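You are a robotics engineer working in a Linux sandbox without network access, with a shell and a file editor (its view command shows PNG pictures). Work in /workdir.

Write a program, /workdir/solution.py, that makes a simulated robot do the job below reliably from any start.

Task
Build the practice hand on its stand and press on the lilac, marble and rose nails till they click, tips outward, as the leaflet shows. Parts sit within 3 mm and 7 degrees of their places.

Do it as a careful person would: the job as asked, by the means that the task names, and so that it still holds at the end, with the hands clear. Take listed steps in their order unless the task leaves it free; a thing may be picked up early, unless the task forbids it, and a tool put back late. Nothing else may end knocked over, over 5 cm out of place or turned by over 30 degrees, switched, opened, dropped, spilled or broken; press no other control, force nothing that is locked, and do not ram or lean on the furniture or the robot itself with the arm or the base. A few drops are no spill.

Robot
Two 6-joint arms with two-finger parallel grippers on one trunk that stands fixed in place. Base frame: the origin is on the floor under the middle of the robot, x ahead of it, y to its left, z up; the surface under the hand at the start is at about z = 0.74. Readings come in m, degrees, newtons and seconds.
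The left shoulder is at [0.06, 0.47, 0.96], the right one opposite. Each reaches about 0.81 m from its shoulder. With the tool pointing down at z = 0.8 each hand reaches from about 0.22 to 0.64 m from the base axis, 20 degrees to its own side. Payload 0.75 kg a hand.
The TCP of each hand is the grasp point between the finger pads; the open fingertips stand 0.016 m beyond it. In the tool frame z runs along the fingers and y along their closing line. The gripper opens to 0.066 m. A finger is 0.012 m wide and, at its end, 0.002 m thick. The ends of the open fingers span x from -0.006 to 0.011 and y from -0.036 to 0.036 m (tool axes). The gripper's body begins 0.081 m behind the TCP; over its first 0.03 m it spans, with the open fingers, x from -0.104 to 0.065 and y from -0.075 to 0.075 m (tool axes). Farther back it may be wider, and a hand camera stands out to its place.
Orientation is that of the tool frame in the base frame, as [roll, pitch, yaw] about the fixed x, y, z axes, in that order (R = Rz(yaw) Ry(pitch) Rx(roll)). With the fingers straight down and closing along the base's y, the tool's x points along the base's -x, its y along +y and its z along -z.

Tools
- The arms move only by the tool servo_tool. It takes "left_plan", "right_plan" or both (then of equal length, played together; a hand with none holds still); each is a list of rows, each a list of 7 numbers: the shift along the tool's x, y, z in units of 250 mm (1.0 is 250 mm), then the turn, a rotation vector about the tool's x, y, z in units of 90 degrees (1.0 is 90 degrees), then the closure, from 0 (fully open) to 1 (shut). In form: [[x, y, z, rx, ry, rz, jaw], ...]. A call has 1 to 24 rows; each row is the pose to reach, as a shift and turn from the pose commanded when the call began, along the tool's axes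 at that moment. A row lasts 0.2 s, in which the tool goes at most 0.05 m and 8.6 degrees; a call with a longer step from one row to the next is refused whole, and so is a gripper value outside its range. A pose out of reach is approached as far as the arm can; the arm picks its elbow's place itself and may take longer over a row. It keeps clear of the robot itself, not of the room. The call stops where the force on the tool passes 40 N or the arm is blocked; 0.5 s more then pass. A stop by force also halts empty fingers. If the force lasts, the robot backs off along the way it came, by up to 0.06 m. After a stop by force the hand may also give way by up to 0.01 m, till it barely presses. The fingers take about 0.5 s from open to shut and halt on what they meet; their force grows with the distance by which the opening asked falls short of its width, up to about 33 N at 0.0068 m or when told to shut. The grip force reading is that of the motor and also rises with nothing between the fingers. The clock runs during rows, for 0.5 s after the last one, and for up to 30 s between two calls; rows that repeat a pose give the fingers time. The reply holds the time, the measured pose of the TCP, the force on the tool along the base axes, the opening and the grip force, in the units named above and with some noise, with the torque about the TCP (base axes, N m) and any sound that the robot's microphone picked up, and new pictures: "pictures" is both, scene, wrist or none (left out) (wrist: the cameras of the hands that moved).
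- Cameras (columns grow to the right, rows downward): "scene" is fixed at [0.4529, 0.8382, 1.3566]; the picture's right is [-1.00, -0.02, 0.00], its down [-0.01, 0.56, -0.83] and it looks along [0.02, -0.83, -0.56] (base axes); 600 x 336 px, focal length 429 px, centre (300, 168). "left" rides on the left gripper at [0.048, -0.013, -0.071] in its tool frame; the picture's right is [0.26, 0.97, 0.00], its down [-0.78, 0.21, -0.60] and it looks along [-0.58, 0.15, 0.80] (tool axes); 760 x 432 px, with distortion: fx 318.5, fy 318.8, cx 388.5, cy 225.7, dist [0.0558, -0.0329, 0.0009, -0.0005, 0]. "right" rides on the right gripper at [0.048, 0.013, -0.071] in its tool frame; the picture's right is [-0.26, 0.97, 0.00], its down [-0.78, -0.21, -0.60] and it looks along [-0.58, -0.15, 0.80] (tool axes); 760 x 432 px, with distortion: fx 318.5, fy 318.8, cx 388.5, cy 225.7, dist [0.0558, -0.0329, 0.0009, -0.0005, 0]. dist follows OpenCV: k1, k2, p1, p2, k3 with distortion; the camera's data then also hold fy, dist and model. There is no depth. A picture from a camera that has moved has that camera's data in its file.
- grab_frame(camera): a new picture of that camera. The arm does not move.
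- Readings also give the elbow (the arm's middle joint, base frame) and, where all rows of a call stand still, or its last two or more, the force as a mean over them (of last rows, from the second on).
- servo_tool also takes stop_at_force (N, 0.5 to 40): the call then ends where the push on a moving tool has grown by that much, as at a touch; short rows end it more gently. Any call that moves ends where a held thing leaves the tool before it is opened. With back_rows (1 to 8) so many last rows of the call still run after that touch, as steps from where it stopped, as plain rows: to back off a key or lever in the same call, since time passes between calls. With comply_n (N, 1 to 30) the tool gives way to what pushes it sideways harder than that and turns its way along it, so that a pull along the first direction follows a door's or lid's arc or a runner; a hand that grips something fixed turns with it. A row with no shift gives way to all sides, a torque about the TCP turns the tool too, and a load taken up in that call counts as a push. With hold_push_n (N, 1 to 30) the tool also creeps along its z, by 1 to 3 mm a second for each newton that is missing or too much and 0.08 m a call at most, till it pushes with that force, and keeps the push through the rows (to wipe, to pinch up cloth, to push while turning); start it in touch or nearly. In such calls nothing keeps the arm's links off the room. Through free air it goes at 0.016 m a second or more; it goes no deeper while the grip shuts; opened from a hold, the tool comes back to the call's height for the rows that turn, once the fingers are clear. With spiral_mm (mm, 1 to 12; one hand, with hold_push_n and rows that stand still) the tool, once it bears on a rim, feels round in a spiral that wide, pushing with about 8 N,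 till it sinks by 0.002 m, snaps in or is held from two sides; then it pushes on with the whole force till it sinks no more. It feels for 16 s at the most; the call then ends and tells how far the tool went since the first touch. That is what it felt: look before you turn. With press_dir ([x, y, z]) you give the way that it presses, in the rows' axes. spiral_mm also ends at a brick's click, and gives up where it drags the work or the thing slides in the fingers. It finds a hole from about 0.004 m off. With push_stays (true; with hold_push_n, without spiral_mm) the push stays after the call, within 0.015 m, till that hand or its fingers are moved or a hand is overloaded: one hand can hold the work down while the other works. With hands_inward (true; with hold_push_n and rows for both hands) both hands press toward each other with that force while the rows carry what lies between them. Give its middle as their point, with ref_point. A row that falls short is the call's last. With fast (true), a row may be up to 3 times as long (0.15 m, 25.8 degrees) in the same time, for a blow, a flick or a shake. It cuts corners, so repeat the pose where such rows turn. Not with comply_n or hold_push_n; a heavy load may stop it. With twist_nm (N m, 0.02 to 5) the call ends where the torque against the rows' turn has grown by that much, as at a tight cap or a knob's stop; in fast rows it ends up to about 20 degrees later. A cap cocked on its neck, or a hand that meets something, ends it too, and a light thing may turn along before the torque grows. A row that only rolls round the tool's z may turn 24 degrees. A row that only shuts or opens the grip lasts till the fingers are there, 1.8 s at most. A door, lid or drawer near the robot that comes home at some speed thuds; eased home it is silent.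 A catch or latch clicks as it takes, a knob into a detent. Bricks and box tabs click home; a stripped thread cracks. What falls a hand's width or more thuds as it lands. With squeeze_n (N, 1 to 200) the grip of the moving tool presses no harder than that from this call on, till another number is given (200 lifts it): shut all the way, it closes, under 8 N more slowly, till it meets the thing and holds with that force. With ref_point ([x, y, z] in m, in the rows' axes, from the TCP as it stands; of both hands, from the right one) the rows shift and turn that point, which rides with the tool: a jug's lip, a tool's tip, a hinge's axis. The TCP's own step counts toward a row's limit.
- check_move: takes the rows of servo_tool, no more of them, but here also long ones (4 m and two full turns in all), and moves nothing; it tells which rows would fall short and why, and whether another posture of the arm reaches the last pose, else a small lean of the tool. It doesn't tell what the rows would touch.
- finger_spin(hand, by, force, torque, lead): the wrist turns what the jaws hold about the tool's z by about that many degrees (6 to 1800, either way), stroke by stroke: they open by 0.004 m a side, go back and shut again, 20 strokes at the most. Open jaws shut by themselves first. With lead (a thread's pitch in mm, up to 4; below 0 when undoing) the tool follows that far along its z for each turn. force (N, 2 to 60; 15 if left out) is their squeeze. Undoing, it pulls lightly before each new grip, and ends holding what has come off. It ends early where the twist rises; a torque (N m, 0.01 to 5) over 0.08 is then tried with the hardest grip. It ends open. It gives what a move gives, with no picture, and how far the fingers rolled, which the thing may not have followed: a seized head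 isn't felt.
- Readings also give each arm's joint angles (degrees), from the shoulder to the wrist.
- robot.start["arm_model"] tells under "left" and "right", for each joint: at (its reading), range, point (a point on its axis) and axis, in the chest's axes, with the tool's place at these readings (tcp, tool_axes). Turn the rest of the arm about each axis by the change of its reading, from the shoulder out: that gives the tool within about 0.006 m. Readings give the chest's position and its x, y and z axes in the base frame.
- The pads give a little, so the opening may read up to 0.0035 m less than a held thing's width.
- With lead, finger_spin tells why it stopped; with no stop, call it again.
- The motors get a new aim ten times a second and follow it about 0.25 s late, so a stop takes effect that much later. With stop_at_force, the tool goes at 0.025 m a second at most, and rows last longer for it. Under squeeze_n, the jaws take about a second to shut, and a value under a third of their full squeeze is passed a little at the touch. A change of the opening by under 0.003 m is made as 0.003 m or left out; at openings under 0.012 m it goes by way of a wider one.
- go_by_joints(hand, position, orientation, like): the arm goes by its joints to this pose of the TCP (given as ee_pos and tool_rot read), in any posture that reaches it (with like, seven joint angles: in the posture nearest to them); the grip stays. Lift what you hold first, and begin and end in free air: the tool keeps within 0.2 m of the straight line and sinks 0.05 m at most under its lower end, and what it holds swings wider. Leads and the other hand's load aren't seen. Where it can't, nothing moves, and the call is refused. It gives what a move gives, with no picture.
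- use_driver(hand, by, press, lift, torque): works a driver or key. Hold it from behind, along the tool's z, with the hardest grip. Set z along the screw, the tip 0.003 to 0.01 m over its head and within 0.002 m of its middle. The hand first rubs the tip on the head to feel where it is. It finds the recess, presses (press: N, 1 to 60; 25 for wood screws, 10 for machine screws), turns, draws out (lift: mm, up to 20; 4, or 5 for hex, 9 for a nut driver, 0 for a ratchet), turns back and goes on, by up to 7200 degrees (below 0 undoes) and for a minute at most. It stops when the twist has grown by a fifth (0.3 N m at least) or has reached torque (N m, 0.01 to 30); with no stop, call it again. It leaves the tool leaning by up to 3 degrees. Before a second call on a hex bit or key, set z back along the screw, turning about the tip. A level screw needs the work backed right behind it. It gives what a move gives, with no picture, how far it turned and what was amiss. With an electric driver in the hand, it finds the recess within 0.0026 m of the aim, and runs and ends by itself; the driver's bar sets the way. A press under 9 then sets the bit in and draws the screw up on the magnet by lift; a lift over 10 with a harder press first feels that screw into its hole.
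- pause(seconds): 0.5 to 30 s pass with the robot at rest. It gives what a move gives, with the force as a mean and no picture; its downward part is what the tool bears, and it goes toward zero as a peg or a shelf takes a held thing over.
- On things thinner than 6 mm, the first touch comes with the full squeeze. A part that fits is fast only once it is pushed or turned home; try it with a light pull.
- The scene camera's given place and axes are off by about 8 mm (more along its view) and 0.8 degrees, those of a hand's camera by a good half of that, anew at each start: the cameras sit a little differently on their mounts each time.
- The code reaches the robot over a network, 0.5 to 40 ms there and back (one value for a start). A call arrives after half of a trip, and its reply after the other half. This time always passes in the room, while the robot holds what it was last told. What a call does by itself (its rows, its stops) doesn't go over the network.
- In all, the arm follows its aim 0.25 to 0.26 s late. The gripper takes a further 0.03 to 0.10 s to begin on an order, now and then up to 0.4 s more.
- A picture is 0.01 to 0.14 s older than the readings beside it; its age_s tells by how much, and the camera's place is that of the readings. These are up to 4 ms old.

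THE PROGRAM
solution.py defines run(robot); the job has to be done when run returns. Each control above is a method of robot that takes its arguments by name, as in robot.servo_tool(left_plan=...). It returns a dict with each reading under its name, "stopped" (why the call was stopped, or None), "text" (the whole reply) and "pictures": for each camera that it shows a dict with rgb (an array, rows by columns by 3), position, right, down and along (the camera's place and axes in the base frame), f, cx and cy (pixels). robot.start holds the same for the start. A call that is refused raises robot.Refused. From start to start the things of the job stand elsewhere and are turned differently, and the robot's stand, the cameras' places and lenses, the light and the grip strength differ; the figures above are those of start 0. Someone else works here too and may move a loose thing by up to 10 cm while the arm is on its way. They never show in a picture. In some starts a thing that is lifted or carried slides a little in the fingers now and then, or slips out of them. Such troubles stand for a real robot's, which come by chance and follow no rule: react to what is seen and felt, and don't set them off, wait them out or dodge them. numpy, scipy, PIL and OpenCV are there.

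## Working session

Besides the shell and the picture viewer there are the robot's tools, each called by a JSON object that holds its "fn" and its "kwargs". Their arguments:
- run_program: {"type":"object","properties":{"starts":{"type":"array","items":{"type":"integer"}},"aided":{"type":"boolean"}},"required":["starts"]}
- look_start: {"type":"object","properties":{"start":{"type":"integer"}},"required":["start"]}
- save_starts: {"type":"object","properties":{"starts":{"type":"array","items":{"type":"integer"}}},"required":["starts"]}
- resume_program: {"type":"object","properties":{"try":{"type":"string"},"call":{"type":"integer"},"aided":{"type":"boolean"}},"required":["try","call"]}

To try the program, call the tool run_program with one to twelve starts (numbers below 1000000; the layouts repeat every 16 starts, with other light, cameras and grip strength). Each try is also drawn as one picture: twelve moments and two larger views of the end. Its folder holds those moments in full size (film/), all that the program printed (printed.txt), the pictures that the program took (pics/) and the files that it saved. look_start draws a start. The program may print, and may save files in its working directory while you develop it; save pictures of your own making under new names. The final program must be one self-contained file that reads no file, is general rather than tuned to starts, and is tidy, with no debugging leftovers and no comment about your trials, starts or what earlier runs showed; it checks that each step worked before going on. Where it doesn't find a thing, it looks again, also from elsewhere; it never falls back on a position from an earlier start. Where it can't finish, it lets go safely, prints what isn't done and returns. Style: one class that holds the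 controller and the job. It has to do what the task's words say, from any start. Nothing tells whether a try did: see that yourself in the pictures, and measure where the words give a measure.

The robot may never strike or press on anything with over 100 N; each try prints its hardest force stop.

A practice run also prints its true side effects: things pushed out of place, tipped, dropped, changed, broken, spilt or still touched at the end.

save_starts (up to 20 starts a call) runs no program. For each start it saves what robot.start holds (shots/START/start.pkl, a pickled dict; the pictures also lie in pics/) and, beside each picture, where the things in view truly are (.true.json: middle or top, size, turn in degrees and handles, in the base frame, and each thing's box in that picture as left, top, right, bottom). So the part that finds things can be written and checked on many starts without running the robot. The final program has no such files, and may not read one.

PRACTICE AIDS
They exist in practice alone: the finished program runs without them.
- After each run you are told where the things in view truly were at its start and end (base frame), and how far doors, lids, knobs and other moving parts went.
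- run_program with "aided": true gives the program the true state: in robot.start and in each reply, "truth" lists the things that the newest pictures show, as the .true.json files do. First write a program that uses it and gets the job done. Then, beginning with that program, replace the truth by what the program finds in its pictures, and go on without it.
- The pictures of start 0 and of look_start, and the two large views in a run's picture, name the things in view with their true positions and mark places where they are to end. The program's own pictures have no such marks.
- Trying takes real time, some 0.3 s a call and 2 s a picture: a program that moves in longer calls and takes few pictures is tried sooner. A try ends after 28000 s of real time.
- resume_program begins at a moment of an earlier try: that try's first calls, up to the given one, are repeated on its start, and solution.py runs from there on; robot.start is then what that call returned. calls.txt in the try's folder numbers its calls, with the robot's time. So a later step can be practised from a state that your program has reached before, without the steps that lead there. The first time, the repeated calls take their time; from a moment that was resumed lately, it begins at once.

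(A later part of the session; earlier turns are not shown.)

```bash
cd /workdir; cat src/a_base.py src/b1_shapes.py src/b2_pictures.py
```

```text
"""Builds the practice hand on its stand and presses the five nails on."""
from itertools import combinations, product
from types import SimpleNamespace as Bag

import cv2
import numpy as np
from numpy.linalg import inv, norm, solve
from scipy.spatial import ConvexHull
from scipy.spatial.transform import Rotation
from scipy.special import expit

MM = 0.001
DEG = np.pi / 180
TABLE = 0.74


# ---------------------------------------------------------------- poses

def pose(place=(0, 0, 0), turn=None):
    T = np.eye(4)
    T[:3, 3] = place
    if turn is not None:
        T[:3, :3] = turn
    return T


def shift(x=0.0, y=0.0, z=0.0):
    """A shift given in millimetres."""
    return pose(np.array([x, y, z]) * MM)


def rotation(vector):
    return cv2.Rodrigues(np.array(vector, float))[0]


def spin(axis, degrees):
    return pose(turn=rotation(np.eye(3)['xyz'.index(axis)] * degrees * DEG))


def from_twist(v):
    return pose(v[:3], rotation(v[3:]))


def to_twist(T):
    return np.r_[T[:3, 3], Rotation.from_matrix(T[:3, :3]).as_rotvec()]


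def adjoint(T):
    """Carries a twist from the frame T into the frame that T is given in."""
    R = T[:3, :3]
    return np.block([[R, np.cross(T[:3, 3], R.T).T], [np.zeros((3, 3)), R]])


def apply(T, points):
    return np.asarray(points) @ T[:3, :3].T + T[:3, 3]


def heading(T):
    return np.degrees(np.arctan2(T[1, 0], T[0, 0]))


def above(T, mm):
    return shift(z=mm) @ T


def spread(mm, degrees):
    """Standard deviations of a twist from millimetres and degrees."""
    return np.r_[np.broadcast_to(mm, 3) * MM, np.broadcast_to(degrees, 3) * DEG]


DOWN = spin('y', 180)
# ---------------------------------------------------------------- shapes (mm)

SKIN, WHITE, BOARD, PURPLE, ROSE, PALE, WOOD, GREY, DARK, HIDDEN = range(10)


def shape(*solids):
    """A body made of convex solids, each given as (corner points, tone)."""
    planes, first, edges, normals, owner, corners = [], [], [], [], [], []
    for k, (points, _) in enumerate(solids):
        points = np.asarray(points, float)
        hull = ConvexHull(points)
        faces, face = np.unique(hull.equations.round(5), axis=0, return_inverse=True)
        face = face.ravel()
        for a, (triangle, others) in enumerate(zip(hull.simplices, hull.neighbors)):
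            for j, b in enumerate(others):
                if a < b and face[a] != face[b]:
                    edges.append(points[np.delete(triangle, j)] * MM)
                    normals.append(faces[[face[a], face[b]], :3])
                    owner.append(k)
        first.append(sum(map(len, planes)))
        planes.append(faces * [1, 1, 1, MM])
        corners.append(points[hull.vertices] * MM)
    points = np.vstack(corners)
    centre = (points.min(0) + points.max(0)) / 2
    return Bag(planes=np.vstack(planes), first=np.array(first), edges=np.array(edges), normals=np.array(normals),
               owner=np.array(owner), corners=corners, middles=np.array([c.mean(0) for c in corners]),
               tones=np.array([tone for _, tone in solids]), points=points, centre=centre,
               radius=norm(points - centre, axis=1).max())


def box(x, y, z):
    return np.array(list(product(x, y, z)), float)


def prism(outline, *heights):
    return np.array([(x, y, z) for x, y in outline for z in heights], float)


def peg(x, y, half_x, half_y, low, high, chamfer, depth=None):
    return np.vstack([box((-half_x, half_x), (-half_y, half_y), (low, high - (depth or chamfer))),
                      box((chamfer - half_x, half_x - chamfer), (chamfer - half_y, half_y - chamfer), (high,))]) + (x, y, 0)


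def slab(half_x, half_y, height, tone):
    """A plate of which only the top's far edges serve as outline, as its sides may be lit or dark."""
    return [(box((-half_x, half_x), (-half_y, half_y), (height - 0.1, height)), tone),
            (box((-half_x, half_x), (-half_y, half_y), (0, height - 0.1)), HIDDEN)]


def stand_shape():
    post = [(58 + 6.2 * np.cos(a), -6.5 + 6.2 * np.sin(a)) for a in np.arange(12) * np.pi / 6]
    return shape((peg(0, 0, 90, 100, 8.1, 10, 1.8), WHITE), (box((-90, 90), (-100, 100), (0, 8.1)), HIDDEN),
                 (peg(-10, 26.6, 23.9, 38.9, 10, 24, 1.8), WHITE), (prism(post, 10, 27), WHITE),
                 (peg(-10, 21, 7, 18, 24, 38, 2, 3.3), GREY), *[(peg(x, -70.2, 4, 4, 10, 17.8, 1.6, 2.4), GREY) for x in (-40, 20)])


def cradle_shape():
    def arc(radii, angles):
        return [(r * np.sin(a * DEG), 120 - r * np.cos(a * DEG)) for r in radii for a in angles]

    joints = np.linspace(-29.45, 29.45, 9)
    return shape(*[(prism(arc((114.2, 137.7), joints[k:k + 2]), 0.9, 17.2), PURPLE) for k in range(8)],
                 *[(prism(arc((116, 136), (a - 0.7, a + 0.7)), 16, 20), PURPLE) for a in (-27.8, -14, 0, 14, 27.8)])


def palm_shape():
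    rim = np.array([(-26.45, 65.85), (27.65, 65.33), (27.16, 48.7), (29.16, 35.3), (47.25, 9.5), (55, -8.7),
                    (40.06, -27.9), (41.95, -55.8), (22.3, -63.3), (0, -66.07), (-21.3, -63.3), (-41.6, -55.5),
                    (-43.36, -27.7), (-41.4, -0.6), (-35.7, 20.15), (-28.4, 35.4), (-26.2, 49.2)])
    pieces = [0, 1, 2, 16], [16, 2, 3, 15], [3, *range(6, 16)], [3, 4, 5, 6, 13]
    return shape(*[(np.vstack([prism(rim[k] * 0.88, 0), prism(rim[k], 4.2, 19.45), prism(rim[k] * 0.86, 24.1)]), SKIN)
                   for k in pieces])


def finger_shape(length, half_width, half_height, taper):
    """A finger along -y from the shoulder of its peg, nail bed up."""
    angles = (np.arange(16) + 0.5) * np.pi / 8
    radius = (np.abs(np.cos(angles)) ** 3 + np.abs(np.sin(angles)) ** 3) ** (-1 / 3)

    def ring(y, width, height, z=0.0):
        return np.c_[width * radius * np.cos(angles), np.full(16, y), z + height * radius * np.sin(angles)]

    tip = half_width * taper - 0.4
    body = [ring(0, half_width, half_height), ring(-0.4 * length, half_width, half_height),
            ring(20 - length, half_width * taper, half_height * taper)]
    end = [ring(21 - length, tip, 5.15, -1.65), ring(9 - length, tip, 4.9, -1.4),
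           ring(3.5 - length, tip * 0.77, 4, -0.5), ring(-length, tip * 0.2, 0.8, 2.7)]
    return shape((np.vstack(body), SKIN), (np.vstack(end), SKIN), (peg(0, 0, 4.5, 4.5, 0, 16.5, 2.4)[:, [0, 2, 1]], PALE))


def nail_shape(tone):
    half = (4.57, 13.5), (7.06, 10.5), (7.0, 0), (5.92, -6), (3.93, -10.3), (1, -13.5)
    rim = np.array([(side * x, y) for side in (1, -1) for x, y in half])
    back = rim[rim[:, 1] > -9]
    return shape((np.vstack([prism(rim, 0), prism(back, 3), prism(back * (0.4, 0.9) + (0, 0.5), 5.6)]), tone))


def jaw_shape(side, tone, margin):
    """A jaw with its inner face at y = 0."""
    blade = np.array([(8, 0, 16), (-1.9, 0, 16), (8, 1.75, 16), (-1.9, 1.75, 16),
                      (19, 5.6, -42), (19.7, 26.8, -42), (-22.6, 5.6, -42), (-22.6, 13, -42)])
    blade += margin * np.array([(1, -1, 1), (-1, -1, 1), (1, 1, 1), (-1, 1, 1), (1, -1, 0), (1, 1, 0), (-1, -1, 0), (-1, 1, 0)])
    root = [(15.5 + 13 * np.cos(a * DEG), y, 13 * np.sin(a * DEG) - 51.3) for a in range(-40, 101, 20) for y in (4.5, 33)]
    root += [(-22, 4.5, -40), (-33, 5, -68), (-33, 33, -68)]
    return shape((blade * (1, side, 1), tone), (np.array(root) * (1, side, 1), HIDDEN))


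JAWS = {side: jaw_shape(side, DARK, 0) for side in (1, -1)}
JAW_COVERS = {side: jaw_shape(side, HIDDEN, 0.6) for side in (1, -1)}


def cast(body, origin, rays):
    """Depth (in ray lengths) and tone of the first solid that each ray meets."""
    depth, tone = np.full(len(rays), np.inf), np.full(len(rays), -1)
    near = np.flatnonzero(norm(np.cross(rays, body.centre - origin), axis=1) < body.radius * norm(rays, axis=1))
    if len(near):
        slope = rays[near].astype(np.float32) @ body.planes[:, :3].T.astype(np.float32)
        slope[slope == 0] = 1e-12
        t = (-(body.planes[:, :3] @ origin + body.planes[:, 3])).astype(np.float32) / slope
        enter = np.maximum.reduceat(np.where(slope < 0, t, -np.inf), body.first, axis=1)
        leave = np.minimum.reduceat(np.where(slope > 0, t, np.inf), body.first, axis=1)
        enter[(enter > leave) | (leave < 0)] = np.inf
        depth[near], tone[near] = enter.min(1), body.tones[enter.argmin(1)]
    return depth, tone


def first_met(scene, rays):
    """Depth and tone of what rays from the camera meet in a scene of (body, pose in the camera frame)."""
    depth, tone = np.full(len(rays), np.inf), np.full(len(rays), -1)
    for body, T in scene:
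        back = inv(T)
        t, met = cast(body, back[:3, 3], rays @ back[:3, :3].T)
        tone = np.where(t < depth, met, tone)
        depth = np.minimum(t, depth)
    return depth, tone
# ---------------------------------------------------------------- pictures

def project(view, points):
    """Pixels of points given in the camera frame; points out of sight fall far outside."""
    z = np.maximum(points[..., 2], 1e-4)
    x, y = points[..., 0] / z, points[..., 1] / z
    near = x * x + y * y < 2.5
    r = np.minimum(x * x + y * y, 2.5)
    k1, k2, p1, p2 = view.dist[:4]
    gain = 1 + k1 * r + k2 * r * r
    u = x * gain + near * (2 * p1 * x * y + p2 * (r + 2 * x * x))
    v = y * gain + near * (2 * p2 * x * y + p1 * (r + 2 * y * y))
    return np.stack([u, v], -1) * view.focal + view.centre


def sample(image, pixels):
    pixels = np.clip(pixels, -99, 9999).astype(np.float32)
    return cv2.remap(image, pixels[..., 0], pixels[..., 1], cv2.INTER_LINEAR, borderMode=cv2.BORDER_REPLICATE)


def in_frame(view, pixels, margin=3):
    return np.all((pixels > margin) & (pixels < np.array(view.rgb.shape[1::-1]) - 1 - margin), axis=-1)


def colours(rgb):
    """Logarithmic brightness, red against green and blue against green."""
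    log = np.log(cv2.GaussianBlur(rgb.astype(np.float32), (0, 0), 1.0) + 8)
    return log.mean(2), log[..., 0] - log[..., 1], log[..., 2] - log[..., 1]


def camera_tint(rgb):
    """The camera's colour cast, judged by the wooden table top."""
    light, u, v = colours(rgb)
    wood = (u - v > 0.25) & (u + v < 0.05) & (light > 4.3) & (rgb.max(2) < 245)
    if wood.mean() < 0.03:
        return 0.0, 0.0
    return np.clip([np.median(u[wood]) - 0.19, np.median(v[wood]) + 0.235], -0.08, 0.08).tolist()


def develop(picture, tint):
    """A picture with its lens data and, for each tone, a map of where it shows."""
    light, u, v = colours(picture['rgb'])
    u, v = u - tint[0], v - tint[1]
    neutral = expit((v + 0.10) / 0.025) * expit((0.15 - u) / 0.025) * expit((0.07 - v + u) / 0.025)
    maps = {
        SKIN: expit((u + 1.05 * v - 0.02) / 0.02) * expit((u - 0.14) / 0.02) * expit(-v / 0.03) * expit((light - 3.7) / 0.12),
        WHITE: neutral * expit((light - 4.45) / 0.12),
        BOARD: expit((v - u - 0.07) / 0.03) * expit((0.03 - u) / 0.02),
        PURPLE: expit((u + v - 0.26) / 0.06) * expit((v - 0.5 * u - 0.02) / 0.04) * expit((u - 0.06) / 0.03),
        ROSE: expit((u + v - 0.42) / 0.06) * expit((0.5 * u - v) / 0.04),
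        PALE: neutral * expit((light - 4.3) / 0.12),
        WOOD: ((np.abs(u - 0.19) < 0.07) & (np.abs(v + 0.235) < 0.09) & (light > 4.3)).astype(np.float32),
    }
    return Bag(rgb=cv2.GaussianBlur(picture['rgb'].astype(np.float32), (0, 0), 0.7), maps=maps,
               focal=np.array([picture['f'], picture.get('fy', picture['f'])]),
               centre=np.array([picture['cx'], picture['cy']]), dist=np.asarray(picture.get('dist', np.zeros(5))))


def outline(view, body, T, scene, gap=3.0):
    """Visible outline points of a body at T in the camera frame, and how a twist of it moves them in the picture."""
    eye = inv(T)[:3, 3]
    facing = np.einsum('efk,ek->ef', body.normals, eye - body.edges[:, 0]) > 0
    rim = (facing[:, 0] != facing[:, 1]) & (body.tones[body.owner] != HIDDEN)
    ends, owner = body.edges[rim], body.owner[rim]
    seen = apply(T, ends)
    length = norm(np.diff(seen[..., :2] / np.maximum(seen[..., 2:], 0.03), axis=1)[:, 0], axis=1) * view.focal[0]
    total = np.r_[0, np.cumsum(np.minimum(length, 1500))]
    at = np.arange(gap / 2, total[-1], gap)
    e = np.searchsorted(total, at, side='right') - 1
    along = ends[e, 1] - ends[e, 0]
    points = ends[e, 0] + along * ((at - total[e]) / np.diff(total)[e])[:, None]
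    out = np.cross(along, points - eye)
    out *= (np.sign(np.sum(out * (points - body.middles[owner[e]]), 1)) / norm(out, axis=1))[:, None]
    rays, tone = apply(T, points + 0.25 * MM * out), body.tones[owner[e]]
    pixels = project(view, apply(T, points))
    keep = np.isinf(first_met([(body, T)], rays)[0])
    whole = max(keep.sum(), 1)
    depth, behind = first_met(scene, rays)
    keep = in_frame(view, pixels) & (rays[:, 2] > 0.02) & (behind != tone) & (behind != HIDDEN) & \
        ((depth - 1) * norm(rays, axis=1) > -1.5 * MM)
    points, along, rays, pixels, tone = (a[keep] for a in (points, along, rays, pixels, tone))
    moves = np.stack([project(view, apply(T, points + 1e-6 * axis)) - pixels for axis in np.eye(3)], 2) / 1e-6
    tangent = np.einsum('nik,nk->ni', moves, along)
    normal = tangent[:, ::-1] * [1, -1] / np.maximum(norm(tangent, axis=1), 1e-9)[:, None]
    normal *= np.sign(np.sum(normal * (project(view, rays) - pixels), 1))[:, None]
    slope = np.einsum('nik,ni->nk', moves, normal)
    return Bag(points=points, pixels=pixels, normal=normal, tone=tone, shown=len(points) / whole,
               J=np.c_[slope, np.cross(points, slope)])


def find_edges(view, rim, reach):
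    """For each outline point the edges met along its normal: offsets in pixels and how well each fits its tone."""
    steps = np.arange(-reach - 4, reach + 5)
    line = rim.pixels[:, None] + steps[None, :, None] * rim.normal[:, None]
    side = rim.normal[:, None, ::-1] * [1.3, -1.3]
    rgb = (sample(view.rgb, line - side) + sample(view.rgb, line) + sample(view.rgb, line + side)) / 3
    n = len(steps)

    def window(a, start):
        return sum(a[:, 4 + k:n - 4 + k] for k in range(start, start + 3)) / 3

    fit = np.zeros((len(line), n - 8))
    light = np.log(rgb.mean(2) + 8)
    darker = window(light, 1) - window(light, -3)
    for tone in np.unique(rim.tone):
        rows = rim.tone == tone
        if tone in view.maps:
            member = sample(view.maps[tone], line[rows])
            inside = (window(member, -4) + window(member, -3)) / 2
            outside = (window(member, 1) + window(member, 2)) / 2
            fit[rows] = np.clip(1.4 * (inside - outside), 0, 1) ** 2
        else:
            fit[rows] = np.clip(darker[rows] / (0.15 if tone == GREY else 0.5), 0, 1) ** 2
    slope = norm(rgb[:, 2:] - rgb[:, :-2], axis=2)
    before, peak, after = slope[:, 2:-4], slope[:, 3:-3], slope[:, 4:-2]
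    offset = steps[4:-4] + np.clip(0.5 * (before - after) / np.minimum(before - 2 * peak + after, -1e-6), -0.5, 0.5)
    strongest = cv2.dilate(peak, np.ones((1, 7), np.uint8))
    fit *= (peak >= before) & (peak > after) & in_frame(view, line[:, 4:-4], 2)
    return offset, fit * (peak / np.maximum(strongest, 1e-6)) ** 2 * peak / (peak + 8)


def nearest_edge(offset, fit, expected, width):
    """The offset of the edge near where it is expected, and a weight from 0 to 1 for there being one."""
    weight = fit * np.exp(-0.5 * ((offset - expected[:, None]) / width) ** 2)
    total = weight.sum(1)
    return (weight * offset).sum(1) / np.maximum(total, 1e-9), total / (total + 0.12)


def align(view, bodies, covers, doubt):
    """Fits (body, pose) pairs, whose twists have the joint covariance doubt, to the edges in a picture."""
    count = len(bodies)
    twists, reach = np.zeros((count, 6)), None
    for _ in range(6):
        placed = [(body, T @ from_twist(twist)) for (body, T), twist in zip(bodies, twists)]
        rims = [outline(view, body, T, placed + covers) for body, T in placed]
        if reach is None:
            blocks = [doubt[6 * k:6 * k + 6, 6 * k:6 * k + 6] for k in range(count)]
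            reach = np.array([np.sqrt(np.max(np.sum(rim.J @ block * rim.J, 1), initial=0)) for rim, block in zip(rims, blocks)])
            reach = np.clip(2 * reach + 2, 5, 40)
        edges = [find_edges(view, rim, int(far)) if len(rim.J) else None for rim, far in zip(rims, reach)]
        start = twists.copy()
        for share in (0.5, 0.35, 0.25, 0.18):
            H, pull, hits = np.zeros((6 * count, 6 * count)), np.zeros((count, 6)), np.zeros(count)
            for k, rim in enumerate(rims):
                if edges[k]:
                    width = max(reach[k] * share, 0.9)
                    offset, weight = nearest_edge(*edges[k], rim.J @ (twists[k] - start[k]), width)
                    weighted = rim.J.T * weight / (2 * width) ** 2
                    H[6 * k:6 * k + 6, 6 * k:6 * k + 6] = weighted @ rim.J
                    pull[k], hits[k] = weighted @ (offset + rim.J @ start[k]), weight.mean()
            twists = (doubt @ solve(np.eye(6 * count) + H @ doubt, pull.ravel())).reshape(-1, 6)
        if reach.max() <= 4:
            break
        reach = np.maximum(reach * 0.5, 4)
    return Bag(twists=twists, H=H, pull=pull.ravel(), hits=hits, rims=rims)


def stencil(body, tone, yaw, grid, cells):
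    """A body seen from above on a grid: +1 where it has the tone, and as much below 0 in a band around that."""
    mask = np.zeros((2 * cells + 1,) * 2, np.uint8)
    for corners in (c for c, own in zip(body.corners, body.tones) if own == tone):
        hull = cv2.convexHull((apply(spin('z', yaw), corners - body.centre)[:, :2] / grid + cells).astype(np.float32))
        cv2.fillConvexPoly(mask, np.round(hull * 8).astype(np.int32), 1, shift=3)
    mask = cv2.erode(mask, np.ones((2, 2), np.uint8)) if mask.sum() > 60 else mask
    band = cv2.dilate(mask, np.ones((9, 9), np.uint8)) - cv2.dilate(mask, np.ones((3, 3), np.uint8))
    return (mask / mask.sum() - band / band.sum()).astype(np.float32)


def candidates(view, camera, scene, kind, most, leaflet):
    """Poses on the table at which a picture looks like a thing of this kind, leaving out what the scene explains."""
    body, grid = kind.body, kind.grid * MM
    height = TABLE + kind.lies[0] * MM
    xs, ys = np.arange(0.2, 0.78, grid), np.arange(-0.52, 0.52, grid)
    rays = apply(inv(camera), np.stack(np.broadcast_arrays(xs[None], ys[:, None], height + body.centre[2]), -1))
    pixels = project(view, rays)
    free = in_frame(view, pixels) & (norm(rays, axis=2) < 0.5)
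    if leaflet is not None:
        free &= (xs[None] < leaflet[0] + 0.03) | (np.abs(ys[:, None] - leaflet[1]) > 0.26)
    depth, met = first_met(scene, rays[free])
    free[free] = depth > 0.995
    layers = [(tone, share, ((sample(view.maps[tone], pixels) - 0.5) * free).astype(np.float32)) for tone, share in kind.tones]
    rows, columns = np.nonzero(cv2.blur(layers[0][2], (5, 5)) > 0.25)
    if not len(rows):
        return []
    cells = int(body.radius / grid) + 5
    y0, x0 = max(rows.min() - cells, 0), max(columns.min() - cells, 0)
    window = np.s_[y0:rows.max() + cells, x0:columns.max() + cells]
    yaws = np.arange(0, 360, kind.yaw_step)
    scores = np.array([sum(share * cv2.filter2D(layer[window], -1, stencil(body, tone, yaw, grid, cells),
                                                borderType=cv2.BORDER_CONSTANT) for tone, share, layer in layers) for yaw in yaws])
    best, found = scores.max(0), []
    while len(found) < most and best.max() > kind.likeness:
        row, column = np.unravel_index(best.argmax(), best.shape)
        T = pose((xs[x0 + column], ys[y0 + row], height)) @ spin('z', yaws[scores[:, row, column].argmax()])
        found.append(T @ pose(-body.centre * (1, 1, 0)))
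        cv2.circle(best, (int(column), int(row)), int(0.7 * body.radius / grid), 0, -1)
    return found


def edge_votes(view, camera, scene, xs):
    """For each x, in how many places the table top is seen to end there."""
    rays = apply(inv(camera), np.stack(np.broadcast_arrays(xs[:, None], np.arange(-0.4, 0.4, 0.006), TABLE), -1))
    pixels = project(view, rays)
    free = in_frame(view, pixels)
    free[free] = np.isinf(first_met(scene, rays[free])[0])
    free = cv2.erode(free.astype(np.uint8), np.ones((11, 3), np.uint8))
    log = np.log(sample(view.rgb, pixels) + 8)
    change = norm(log - np.roll(log, 3, 0), axis=2)
    return (free * np.roll(sample(view.maps[WOOD], pixels), -1, 0) * (change > 0.2)).sum(1)
```

```bash
cd /workdir; cat src/b3_kinds.py src/b4_grips.py src/b5_steps.py src/c_head.py src/d_arm.py
```

```text
# ---------------------------------------------------------------- the things

def kind_of(name, body, tones, grid, yaw_step, likeness, lies, doubt, variants=(), **more):
    """lies: height of the origin over the table (mm), first the likeliest; variants: poses that look much alike."""
    about = pose(body.centre)
    return Bag(name=name, body=body, tones=tones, grid=grid, yaw_step=yaw_step, likeness=likeness, lies=lies, doubt=doubt,
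               variants=[about @ turn @ inv(about) for turn in variants], **more)


def finger_kind(name, length, half_width, half_height, taper):
    return kind_of(name, finger_shape(length, half_width, half_height, taper), ((SKIN, 0.75), (PALE, 0.25)), 2, 6, 0.45,
                   half_height + np.array([3, 0, 6, 10]), spread((8, 8, 4), (6, 6, 6)),
                   [spin('y', roll) for roll in (90, -90, 180)], group='finger', length=length, width=2 * half_width)


def nail_kind(name, tone):
    return kind_of(name, nail_shape(tone), ((tone, 1),), 1.5, 15, 0.55, np.array([18, 0, 6, 10]), spread((6, 6, 9), (4, 4, 12)),
                   [spin('z', 180)], group='nail', width=14.2)


FLAT = spread((12, 12, 0.2), (0.1, 0.1, 5))
STAND = kind_of('stand', stand_shape(), ((WHITE, 1),), 4, 5, 0.4, [0], FLAT, [spin('z', a) for a in (90, 180, 270)], group='stand', width=36)
FINGER_BOARD = kind_of('finger board', shape(*slab(105, 100, 6, BOARD)), ((BOARD, 1),), 4, 5, 0.4, [0], FLAT,
                       [spin('z', 90)], group='board')
PALM_BOARD = kind_of('palm board', shape(*slab(80, 110, 6, BOARD)), ((BOARD, 1),), 4, 5, 0.4, [0], FLAT,
                     [spin('z', 90)], group='board')
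CRADLE = kind_of('cradle bar', cradle_shape(), ((PURPLE, 1),), 3, 5, 0.5, np.array([4, 0, 6, 10]), spread((8, 8, 4), (7, 5, 6)),
                 [spin('z', 180)], group='cradle', width=23.5)
PALM = kind_of('palm', palm_shape(), ((SKIN, 1),), 3, 10, 0.5, np.array([5, 0, 6, 10]), spread((8, 8, 3), (3, 3, 9)),
               [spin('z', a) for a in range(30, 360, 30)], group='palm', width=53.5)
LONG = finger_kind('long finger', 84.5, 8.27, 8.1, 0.91)
MEDIUM = finger_kind('medium finger', 74.5, 8.27, 8.1, 0.91)
SHORT = finger_kind('short finger', 58.5, 7.4, 8.0, 0.91)
THUMB = finger_kind('thumb', 56.5, 9.84, 9.15, 0.80)
MARBLE, LILAC, ROSY = nail_kind('marble nail', PALE), nail_kind('lilac nail', PURPLE), nail_kind('rose nail', ROSE)
KINDS = STAND, FINGER_BOARD, PALM_BOARD, CRADLE, PALM, LONG, MEDIUM, MEDIUM, SHORT, THUMB, MARBLE, MARBLE, LILAC, LILAC, ROSY
# ---------------------------------------------------------------- the gripper's shape and its grips (mm)

TIP = shift(3, 0, 16)
PAD_BEYOND_TIP = 1.7
SHALLOW = -1
WRIST = np.array([0, 0, -0.2])
# rail, jaw roots, motor, bracket, camera and wrist
BLOCKS = (((-20, 30), (-75, 75), (-104, -77)), ((-33, 30), (-45, 45), (-77, -45)), ((-35, 20), (-24, 24), (-140, -104)),
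          ((-108, -35), (-26, 26), (-142, -96)), ((30, 66), (-27, 27), (-98, -70)), ((-36, 36), (-36, 36), (-220, -140)))
HOUSING = np.vstack([box(*(np.linspace(low, high, 2 + (high - low) // 26) for low, high in block)) for block in BLOCKS]) * MM
BLADE = np.array([(x, y, z) for z, left, right, inner, outer in
                  (np.array([16, -1.9, 8, 0, 1.75]) + share * np.array([-58, -20.7, 11.5, 5.6, 25]) for share in np.linspace(0, 1, 14) ** 2)
                  for x in np.linspace(left, right, 5) for y in (inner, outer)]) * MM


def jaw_points(width):
    return np.vstack([(BLADE + (0, width * MM / 2, 0)) * (1, side, 1) for side in (1, -1)])


OTHER_HAND = shape(*[(box(*(np.add(span, (-8, 8)) for span in block)), DARK) for block in BLOCKS], (jaw_points(28) / MM, DARK))


def distance_to(body, points):
    """How far points, given in the body's frame, at least lie outside it."""
    return np.maximum.reduceat(points @ body.planes[:, :3].T + body.planes[:, 3], body.first, axis=1).min()


def grips_at(spots, watched=(0, 0, 0), askew=False):
    """Tool poses in a part's frame for spots (x, y, z of the fingertips, heading, cost), flipped and leant.

    A grip costs more if the camera faces away from the watched point. Askew grips only serve to bring a part nearer.
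    """
    grips = []
    for (x, y, z, yaw, cost), flip, lean in product(spots, (0, 180), range(-48, 49, 8)):
        T = shift(x, y, z + 5 * abs(np.sin(lean * DEG))) @ spin('z', yaw + flip) @ spin('y', -lean) @ DOWN @ inv(TIP)
        blind = apply(inv(T), np.array(watched) * MM)[0] > 20 * MM
        grips.append(Bag(T=T, cost=cost + (lean / 20) ** 2 + 2 * blind, crowding=0, askew=askew, shallow=z == SHALLOW))
    return grips


def grips_for(kind):
    if kind is STAND:
        return grips_at([(-10, 21, 28, 90, 0), (-10, 21, 28, 0, 0)], (-10, 21, 28))
    if kind is CRADLE:
        return grips_at([(126 * np.sin(a * DEG), 120 - 126 * np.cos(a * DEG), 5, a, (a / 8) ** 2) for a in (0, 7, -7, 14, -14)])
    if kind is PALM:
        return grips_at([(0.5, 51, 7, 90, 0)])
    if kind.group == 'nail':
        grips = grips_at([(0, 4, 0.9, 90, 0)], (0, 40, 0))
        for grip in grips:
            # leaning out over the nail's tip leaves room for the hand that holds the palm
            grip.crowding = np.clip(26 - np.arcsin(grip.T[1, 2]) / DEG, 0, 30) / 3
        return grips + grips_at([(0, 0, 0.9, 90 + a, 12) for a in (25, -25)], askew=True)
    spots = [(0, -y, z, 90, ((y - 28) / 12) ** 2 + cost) for y in np.arange(22, kind.length - 22, 9) for z, cost in ((-4, 0), (SHALLOW, 4))]
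    return grips_at(spots, (0, 16, 0)) + grips_at([(0, -28, -4, 90 + a, abs(a) / 2) for a in (20, -20, 40, -40)], askew=True)


for _kind in (STAND, *KINDS[3:]):
    _kind.grips = grips_for(_kind)
PALM_HOLDS = grips_at([(x, y, 24.1 + PAD_BEYOND_TIP, yaw, cost) for yaw in range(0, 180, 20)
                       for x, y, cost in ((0, -15, 0), (18, -22, 0.5), (-18, -22, 0.5), (0, -38, 1), (0, 12, 0.5))], (0, -15, 24))
# ---------------------------------------------------------------- the leaflet's steps (mm)

def finger_seat(angle):
    return shift(0, 22.9, 12) @ spin('z', angle) @ shift(y=-88.3)


def nail_seat(finger):
    return shift(0, 6.5 - finger.length, 3.5)


# name, kind of part, what it goes on, its seat in the frame of that
STEPS = (
    ('cradle bar', CRADLE, 'stand', shift(-10, -68.2, 8.8)),
    ('palm', PALM, 'stand', shift(-10.3, 28.0, 23.5)),
    ('middle finger', LONG, 'palm', finger_seat(7)),
    ('index finger', MEDIUM, 'palm', finger_seat(21)),
    ('ring finger', MEDIUM, 'palm', finger_seat(-7)),
    ('little finger', SHORT, 'palm', finger_seat(-21)),
    ('thumb', THUMB, 'palm', shift(47.3, -18.6, 12) @ spin('z', 52)),
    ('middle nail', MARBLE, 'middle finger', nail_seat(LONG)),
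    ('ring nail', MARBLE, 'ring finger', nail_seat(MEDIUM)),
    ('index nail', LILAC, 'index finger', nail_seat(MEDIUM)),
    ('little nail', LILAC, 'little finger', nail_seat(SHORT)),
    ('thumb nail', ROSY, 'thumb', nail_seat(THUMB)),
)

# out: the way that a part comes off; depth: how far it engages; point: where it engages; way: stations before the seat
FITS = {
    'cradle': Bag(out=np.array([0, 0, 1]), depth=8.3, point=(0, 0, 0), way=((0, 0, 28), (0, 0, 13))),
    'palm': Bag(out=np.array([0, 0, 1]), depth=14.5, point=(0, -7, 0), way=((0, 0, 34), (0, 0, 19))),
    'finger': Bag(out=np.array([0, -1, 0]), depth=16.5, point=(0, 16, 0), way=((0, -24, 18), (0, -21, 2))),
    'nail': Bag(out=np.array([0, 0, 1]), depth=1, point=(0, 0, 0), way=((0, -2, 20), (0, -1, 7))),
}
# ---------------------------------------------------------------- the robot

JOINTS = [0, 1, 3, 4, 5, 6]
REACH = 0.590
STIFFNESS = np.array([3, 3.3, 6.6, 0.4, 1.0, 0.14]) / DEG
JITTER = np.array([0.06, 0.14, 0.2, 0.17, 0.2, 0.15]) * DEG
WOBBLE = spread(0.5, 0.2)
ARM_SPREAD = np.r_[np.array([2, 1.5, 1.5, 3, 3, 3]) * DEG, spread(2, 0.5), 0.03, 0.03, 0.03, WOBBLE, spread(5, 0.5)]
MODEL_SPREAD = spread(0.15, 0.15)
RELAY_COST = 8
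# x, y on the arm's own side, distance, heading and pitch of the first looks
SURVEY = ((0.46, 0.03, 0.28, -45, 5), (0.44, 0.21, 0.30, 0, -20), (0.54, 0.21, 0.28, -10, -10),
          (0.43, 0.29, 0.27, -75, -15), (0.45, 0.15, 0.26, 60, -10))
GROUPS = 'stand', 'board', 'palm', 'cradle', 'finger', 'nail'


class Setback(Exception):
    """A step did not work out and has to be begun again."""


class HandBuilder:
    def __init__(self, robot):
        self.robot = robot
        self.left, self.right = self.arms = self.make_arm('left', 1), self.make_arm('right', -1)
        self.things = [Bag(kind=kind, T=None, parent=None, last=None, seen=None, hit=0, shown=0) for kind in KINDS]
        self.stand = self.things[0]
        end = 0
        for item, size in [(arm, len(ARM_SPREAD)) for arm in self.arms] + [(thing, 6) for thing in self.things]:
            item.slots = np.arange(end, end + size)
            end += size
        self.doubt = np.diag(np.r_[ARM_SPREAD, ARM_SPREAD, np.zeros(6 * len(KINDS))] ** 2)
        self.steps = {'stand': Bag(name='stand', thing=self.stand, on=None, done=True, failures=0)}
        for name, kind, on, seat in STEPS:
            self.steps[name] = Bag(name=name, kind=kind, on=self.steps[on], seat=seat, fit=FITS[kind.group],
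                                   thing=None, done=False, failures=0)
        self.table_edge = self.leaflet = None
        self.clicks = 0
        self.take_readings(robot.start)
    # ------------------------------------------------------------ arm model

    def make_arm(self, name, side):
        start = self.robot.start
        model = start['arm_model'][name]
        chest = np.array(start['chest position'])
        axes = np.array(model['axis'])[JOINTS]
        tool = Rotation.from_matrix(np.array(model['tool_axes']).T).as_matrix()
        camera = Rotation.from_matrix(np.array([[0.2564 * side, 0.9666, 0], [-0.7757, 0.2058 * side, -0.5967],
                                                [-0.5765, 0.1529 * side, 0.8026]]).T).as_matrix()
        return Bag(name=name, side=side, at=np.array(model['at'])[JOINTS] * DEG,
                   limits=np.array(model['range'])[JOINTS] * DEG, points=np.array(model['point'])[JOINTS] + chest,
                   axes=axes / norm(axes, axis=1)[:, None], tool=pose(model['tcp'] + chest, tool),
                   mount=pose((0.0483, -0.0126 * side, -0.0708), camera), errors=np.zeros(len(ARM_SPREAD)),
                   q=None, aim=None, jaw=0.0, push=0, load=None, tint=None)

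    def chain(self, arm, q):
        """The tool's pose as it is read at these joint angles, and its Jacobian in the base frame."""
        T, axes, points = np.eye(4), [], []
        for axis, point, angle in zip(arm.axes, arm.points, q - arm.at):
            axes.append(T[:3, :3] @ axis)
            points.append(apply(T, point))
            R = rotation(axis * angle)
            T = T @ pose(point - R @ point, R)
        T = T @ arm.tool
        axes = np.array(axes)
        return T, np.vstack([np.cross(axes, T[:3, 3] - np.array(points)).T, axes.T])

    def leverage(self, T, J):
        """How far each joint lifts the weight of the hand."""
        return J[2] + np.cross(J[3:].T, -0.12 * T[:3, 2])[:, 2]

    def error_basis(self, T, J):
        """How joint offsets, a tool offset, sag and local play move the true tool, as twists in its own frame."""
        own = np.kron(np.eye(2), T[:3, :3].T) @ J
        return np.c_[own, np.eye(6), (own * self.leverage(T, J))[:, [1, 2, 4]], np.eye(6), np.zeros((6, 6))]

    def true_chain(self, arm, q):
        T, J = self.chain(arm, q)
        return T @ from_twist(self.error_basis(T, J) @ arm.errors), J

    def tool(self, arm):
        return self.true_chain(arm, arm.q)[0]

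    def miss(self, T, goal):
        return np.r_[goal[:3, 3] - T[:3, 3], Rotation.from_matrix(goal[:3, :3] @ T[:3, :3].T).as_rotvec()]

    def joints_for(self, arm, goal, seed=None):
        """Joint angles that bring the true tool to the goal, or None."""
        wrist = apply(goal, WRIST) - arm.points[1]
        if norm(wrist) > REACH + 0.012:
            return None
        q = seed
        if q is None:
            bearing = np.arctan2(wrist[1], wrist[0])
            bend = np.arccos(min(norm(wrist) / 0.606, 0.99))
            q = np.array([-arm.side * bearing, np.pi / 2 - bend, 2 * bend, 0, np.pi / 2 - bend, 0])
            q[5] = to_twist(inv(self.chain(arm, q)[0]) @ goal)[5] * np.sign(arm.axes[5] @ arm.tool[:3, 2])
        for _ in range(25):
            T, J = self.true_chain(arm, q)
            error = self.miss(T, goal)
            if norm(error) < 2e-5:
                break
            step = solve(J.T @ J + 1e-5 * np.eye(6), J.T @ error)
            q = q + step * min(1, 0.4 / np.abs(step).max())
        else:
            return None
        if seed is None:
            q[5] = (q[5] + np.pi) % (2 * np.pi) - np.pi
        inside = np.all((q > arm.limits[:, 0] + 4 * DEG) & (q < arm.limits[:, 1] - 4 * DEG))
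        return q if inside and q[2] > 14 * DEG and q[4] > 10 * DEG else None

    def dead_band(self, arm, q):
        """Middle and half width of the range of (command - angle) within which friction holds each joint."""
        lever = -self.leverage(*self.chain(arm, q))
        middle = np.array([0, -0.03 - 2.95 * lever[1], -1.1 * lever[2], 0, 0, 0])
        half = np.array([0.13, 0.45 + 1.42 * lever[1], 0.45, 0.2, 0.25, 0.15])
        return middle * DEG, half * DEG

    # ------------------------------------------------------------ arm motion

    def take_readings(self, reply):
        self.reply = reply
        self.clicks += any(line.startswith('heard') and ('snap' in line or 'click' in line) for line in reply['text'].splitlines())
        for arm in self.arms:
            read = pose(reply[arm.name + '_ee_pos'],
                        Rotation.from_euler('xyz', reply[arm.name + '_tool_rot'], degrees=True).as_matrix())
            q = np.array(reply[arm.name + '_joint angles'])[JOINTS] * DEG
            T, J = self.chain(arm, q)
            weight = spread(0.1, 0.04) ** -2
            q += solve(J.T * weight @ J + np.eye(6) / (0.05 * DEG) ** 2, J.T * weight @ self.miss(T, read))
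            if arm.q is not None:
                self.forget_play(arm, np.exp(-norm(q - arm.q) / (40 * DEG)))
            arm.q = q
            arm.width = reply[arm.name + '_gripper_width'] / MM
            if arm.aim is None:
                arm.aim = arm.q + self.dead_band(arm, arm.q)[0]

    def send(self, arm, aims, **options):
        """Commands joint angles, one row each."""
        back = inv(self.chain(arm, arm.aim)[0])
        scale = np.repeat([0.25, np.pi / 2], 3)
        rows = [[*map(float, to_twist(back @ self.chain(arm, q)[0]) / scale), float(arm.jaw)] for q in aims]
        reply = self.robot.servo_tool(**{arm.name + '_plan': rows}, **options)
        self.take_readings(reply)
        arm.aim = arm.q if reply['stopped'] else aims[-1]
        if arm.load and arm.jaw == 1 and (arm.width < 2 or 'left the tool' in (reply['stopped'] or '')):
            thing, arm.load = arm.load, None
            self.lose(thing)
            raise Setback(f'the {thing.kind.name} slipped out')
        if reply['stopped']:
            raise Setback(f'the {arm.name} hand was stopped')
        return reply

    def drive(self, arm, path):
        """Runs through joint angles, adding to each command what friction takes from it."""
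        before, way = arm.q, np.zeros(6)
        offset = arm.aim - arm.q - self.dead_band(arm, arm.q)[0]
        moved = np.abs(np.array(path) - arm.q).max(0) > 0.01 * DEG
        aims = []
        for q in path:
            way = np.where(np.abs(q - before) > 0.01 * DEG, np.sign(q - before), way)
            middle, half = self.dead_band(arm, q)
            if not aims:
                aims.append(arm.q + self.dead_band(arm, arm.q)[0] + offset + 0.8 * way * half)
            aims.append(q + middle + offset + way * half)
            before = q
        aims += [aims[-1]] * 2 + [before + middle + offset]
        aims = self.short_steps(arm, aims)
        while len(aims) > 24:
            self.send(arm, aims[:20])
            aims = aims[20:]
        self.send(arm, aims)
        arm.aim = np.where(moved, arm.q + self.dead_band(arm, arm.q)[0], arm.aim)

    def short_steps(self, arm, aims):
        """Splits rows that would go farther than a row may."""
        rows, last = [], arm.aim
        for q in aims:
            step = self.miss(self.chain(arm, last)[0], self.chain(arm, q)[0])
            n = int(max(norm(step[:3]) / 0.046, norm(step[3:]) / (8 * DEG))) + 1
            rows += [last + (q - last) * k / n for k in range(1, n + 1)]
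            last = q
        return rows

    def straight(self, arm, q0, q1, step):
        """Joint angles along a straight line of the tool, in steps of so many millimetres."""
        T0, T1 = self.true_chain(arm, q0)[0], self.true_chain(arm, q1)[0]
        n = int(max(norm(T1[:3, 3] - T0[:3, 3]) / (step * MM), np.abs(q1 - q0).max() / (7 * DEG))) + 1
        path = []
        for share in np.arange(1, n) / n:
            q = q0 + (q1 - q0) * share
            T = self.true_chain(arm, q)[0]
            T[:3, 3] = T0[:3, 3] + (T1[:3, 3] - T0[:3, 3]) * share
            exact = self.joints_for(arm, T, q)
            path.append(q if exact is None else exact)
        return path + [q1]

    def move(self, arm, goal, step=6):
        """Moves the true tool straight to a pose."""
        q = self.joints_for(arm, goal, arm.q)
        if q is None:
            raise Setback('out of reach')
        self.drive(arm, self.straight(arm, arm.q, q, step))

    def settle(self, arm, goal, point=(0, 0, 0), within=(0.5, 0.5, 1.0), frame=np.eye(3), tries=12):
        """Brings a point that rides with the tool to its place, to so many millimetres along the frame's axes."""
        weight = 1 / spread(within, 1.0)
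        turn = np.kron(np.eye(2), frame.T)
        for attempt in range(tries + 1):
            T, J = self.true_chain(arm, arm.q)
            error = self.miss(T, goal)
            error[:3] = apply(goal, point) - apply(T, point)
            error = weight * (turn @ error)
            if np.abs(error).max() < 1 or attempt == tries:
                return np.abs(error).max() < 1.6
            J[:3] += np.cross(J[3:].T, T[:3, :3] @ point).T
            J = weight[:, None] * (turn @ J)
            options = []
            for count in range(1, 7):
                for chosen in map(list, combinations(range(6), count)):
                    step = np.zeros(6)
                    step[chosen] = np.linalg.lstsq(J[:, chosen], error, rcond=None)[0]
                    options.append((norm(error - J @ step) ** 2 + norm(J[:, chosen] * JITTER[chosen]) ** 2, step))
            self.drive(arm, [arm.q + min(options, key=lambda option: option[0])[1]])

    def press(self, arm, goal, point, force):
        """Bears down with a point that rides with the tool, keeping it over its place; tells how far below that it is (mm)."""
        T, J = self.true_chain(arm, arm.q)
        level = self.joints_for(arm, above(goal, (apply(T, point) - apply(goal, point))[2] / MM), arm.q)
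        step = np.zeros(6) if level is None else 0.5 * (level - arm.q)
        kick = 0.5 * self.dead_band(arm, arm.q)[1] * np.sign(step) * (np.abs(step) > 0.05 * DEG)
        step += J.T @ np.r_[0, 0, -1, np.cross(T[:3, :3] @ point, (0, 0, -1))] * (force - arm.push) / STIFFNESS
        arm.push = force
        self.send(arm, [arm.aim + step * k / 3 + kick for k in (1, 2, 3, 3, 3)] + [arm.aim + step])
        return (apply(goal, point) - apply(self.tool(arm), point))[2] / MM

    def relax(self, arm):
        """Takes a push off without moving."""
        if arm.push:
            arm.push, step = 0, arm.q + self.dead_band(arm, arm.q)[0] - arm.aim
            self.send(arm, self.short_steps(arm, [arm.aim + step * k / 4 for k in (1, 2, 3, 4)]))

    def set_jaws(self, arm, width):
        """Opens the jaws to so many millimetres; 0 grips."""
        jaw = float(np.clip(1 - width / 66, 0, 1))
        if jaw != arm.jaw:
            arm.jaw = jaw
            self.send(arm, [arm.aim])
            if width == 0:
                self.send(arm, [arm.aim] * 2)
```

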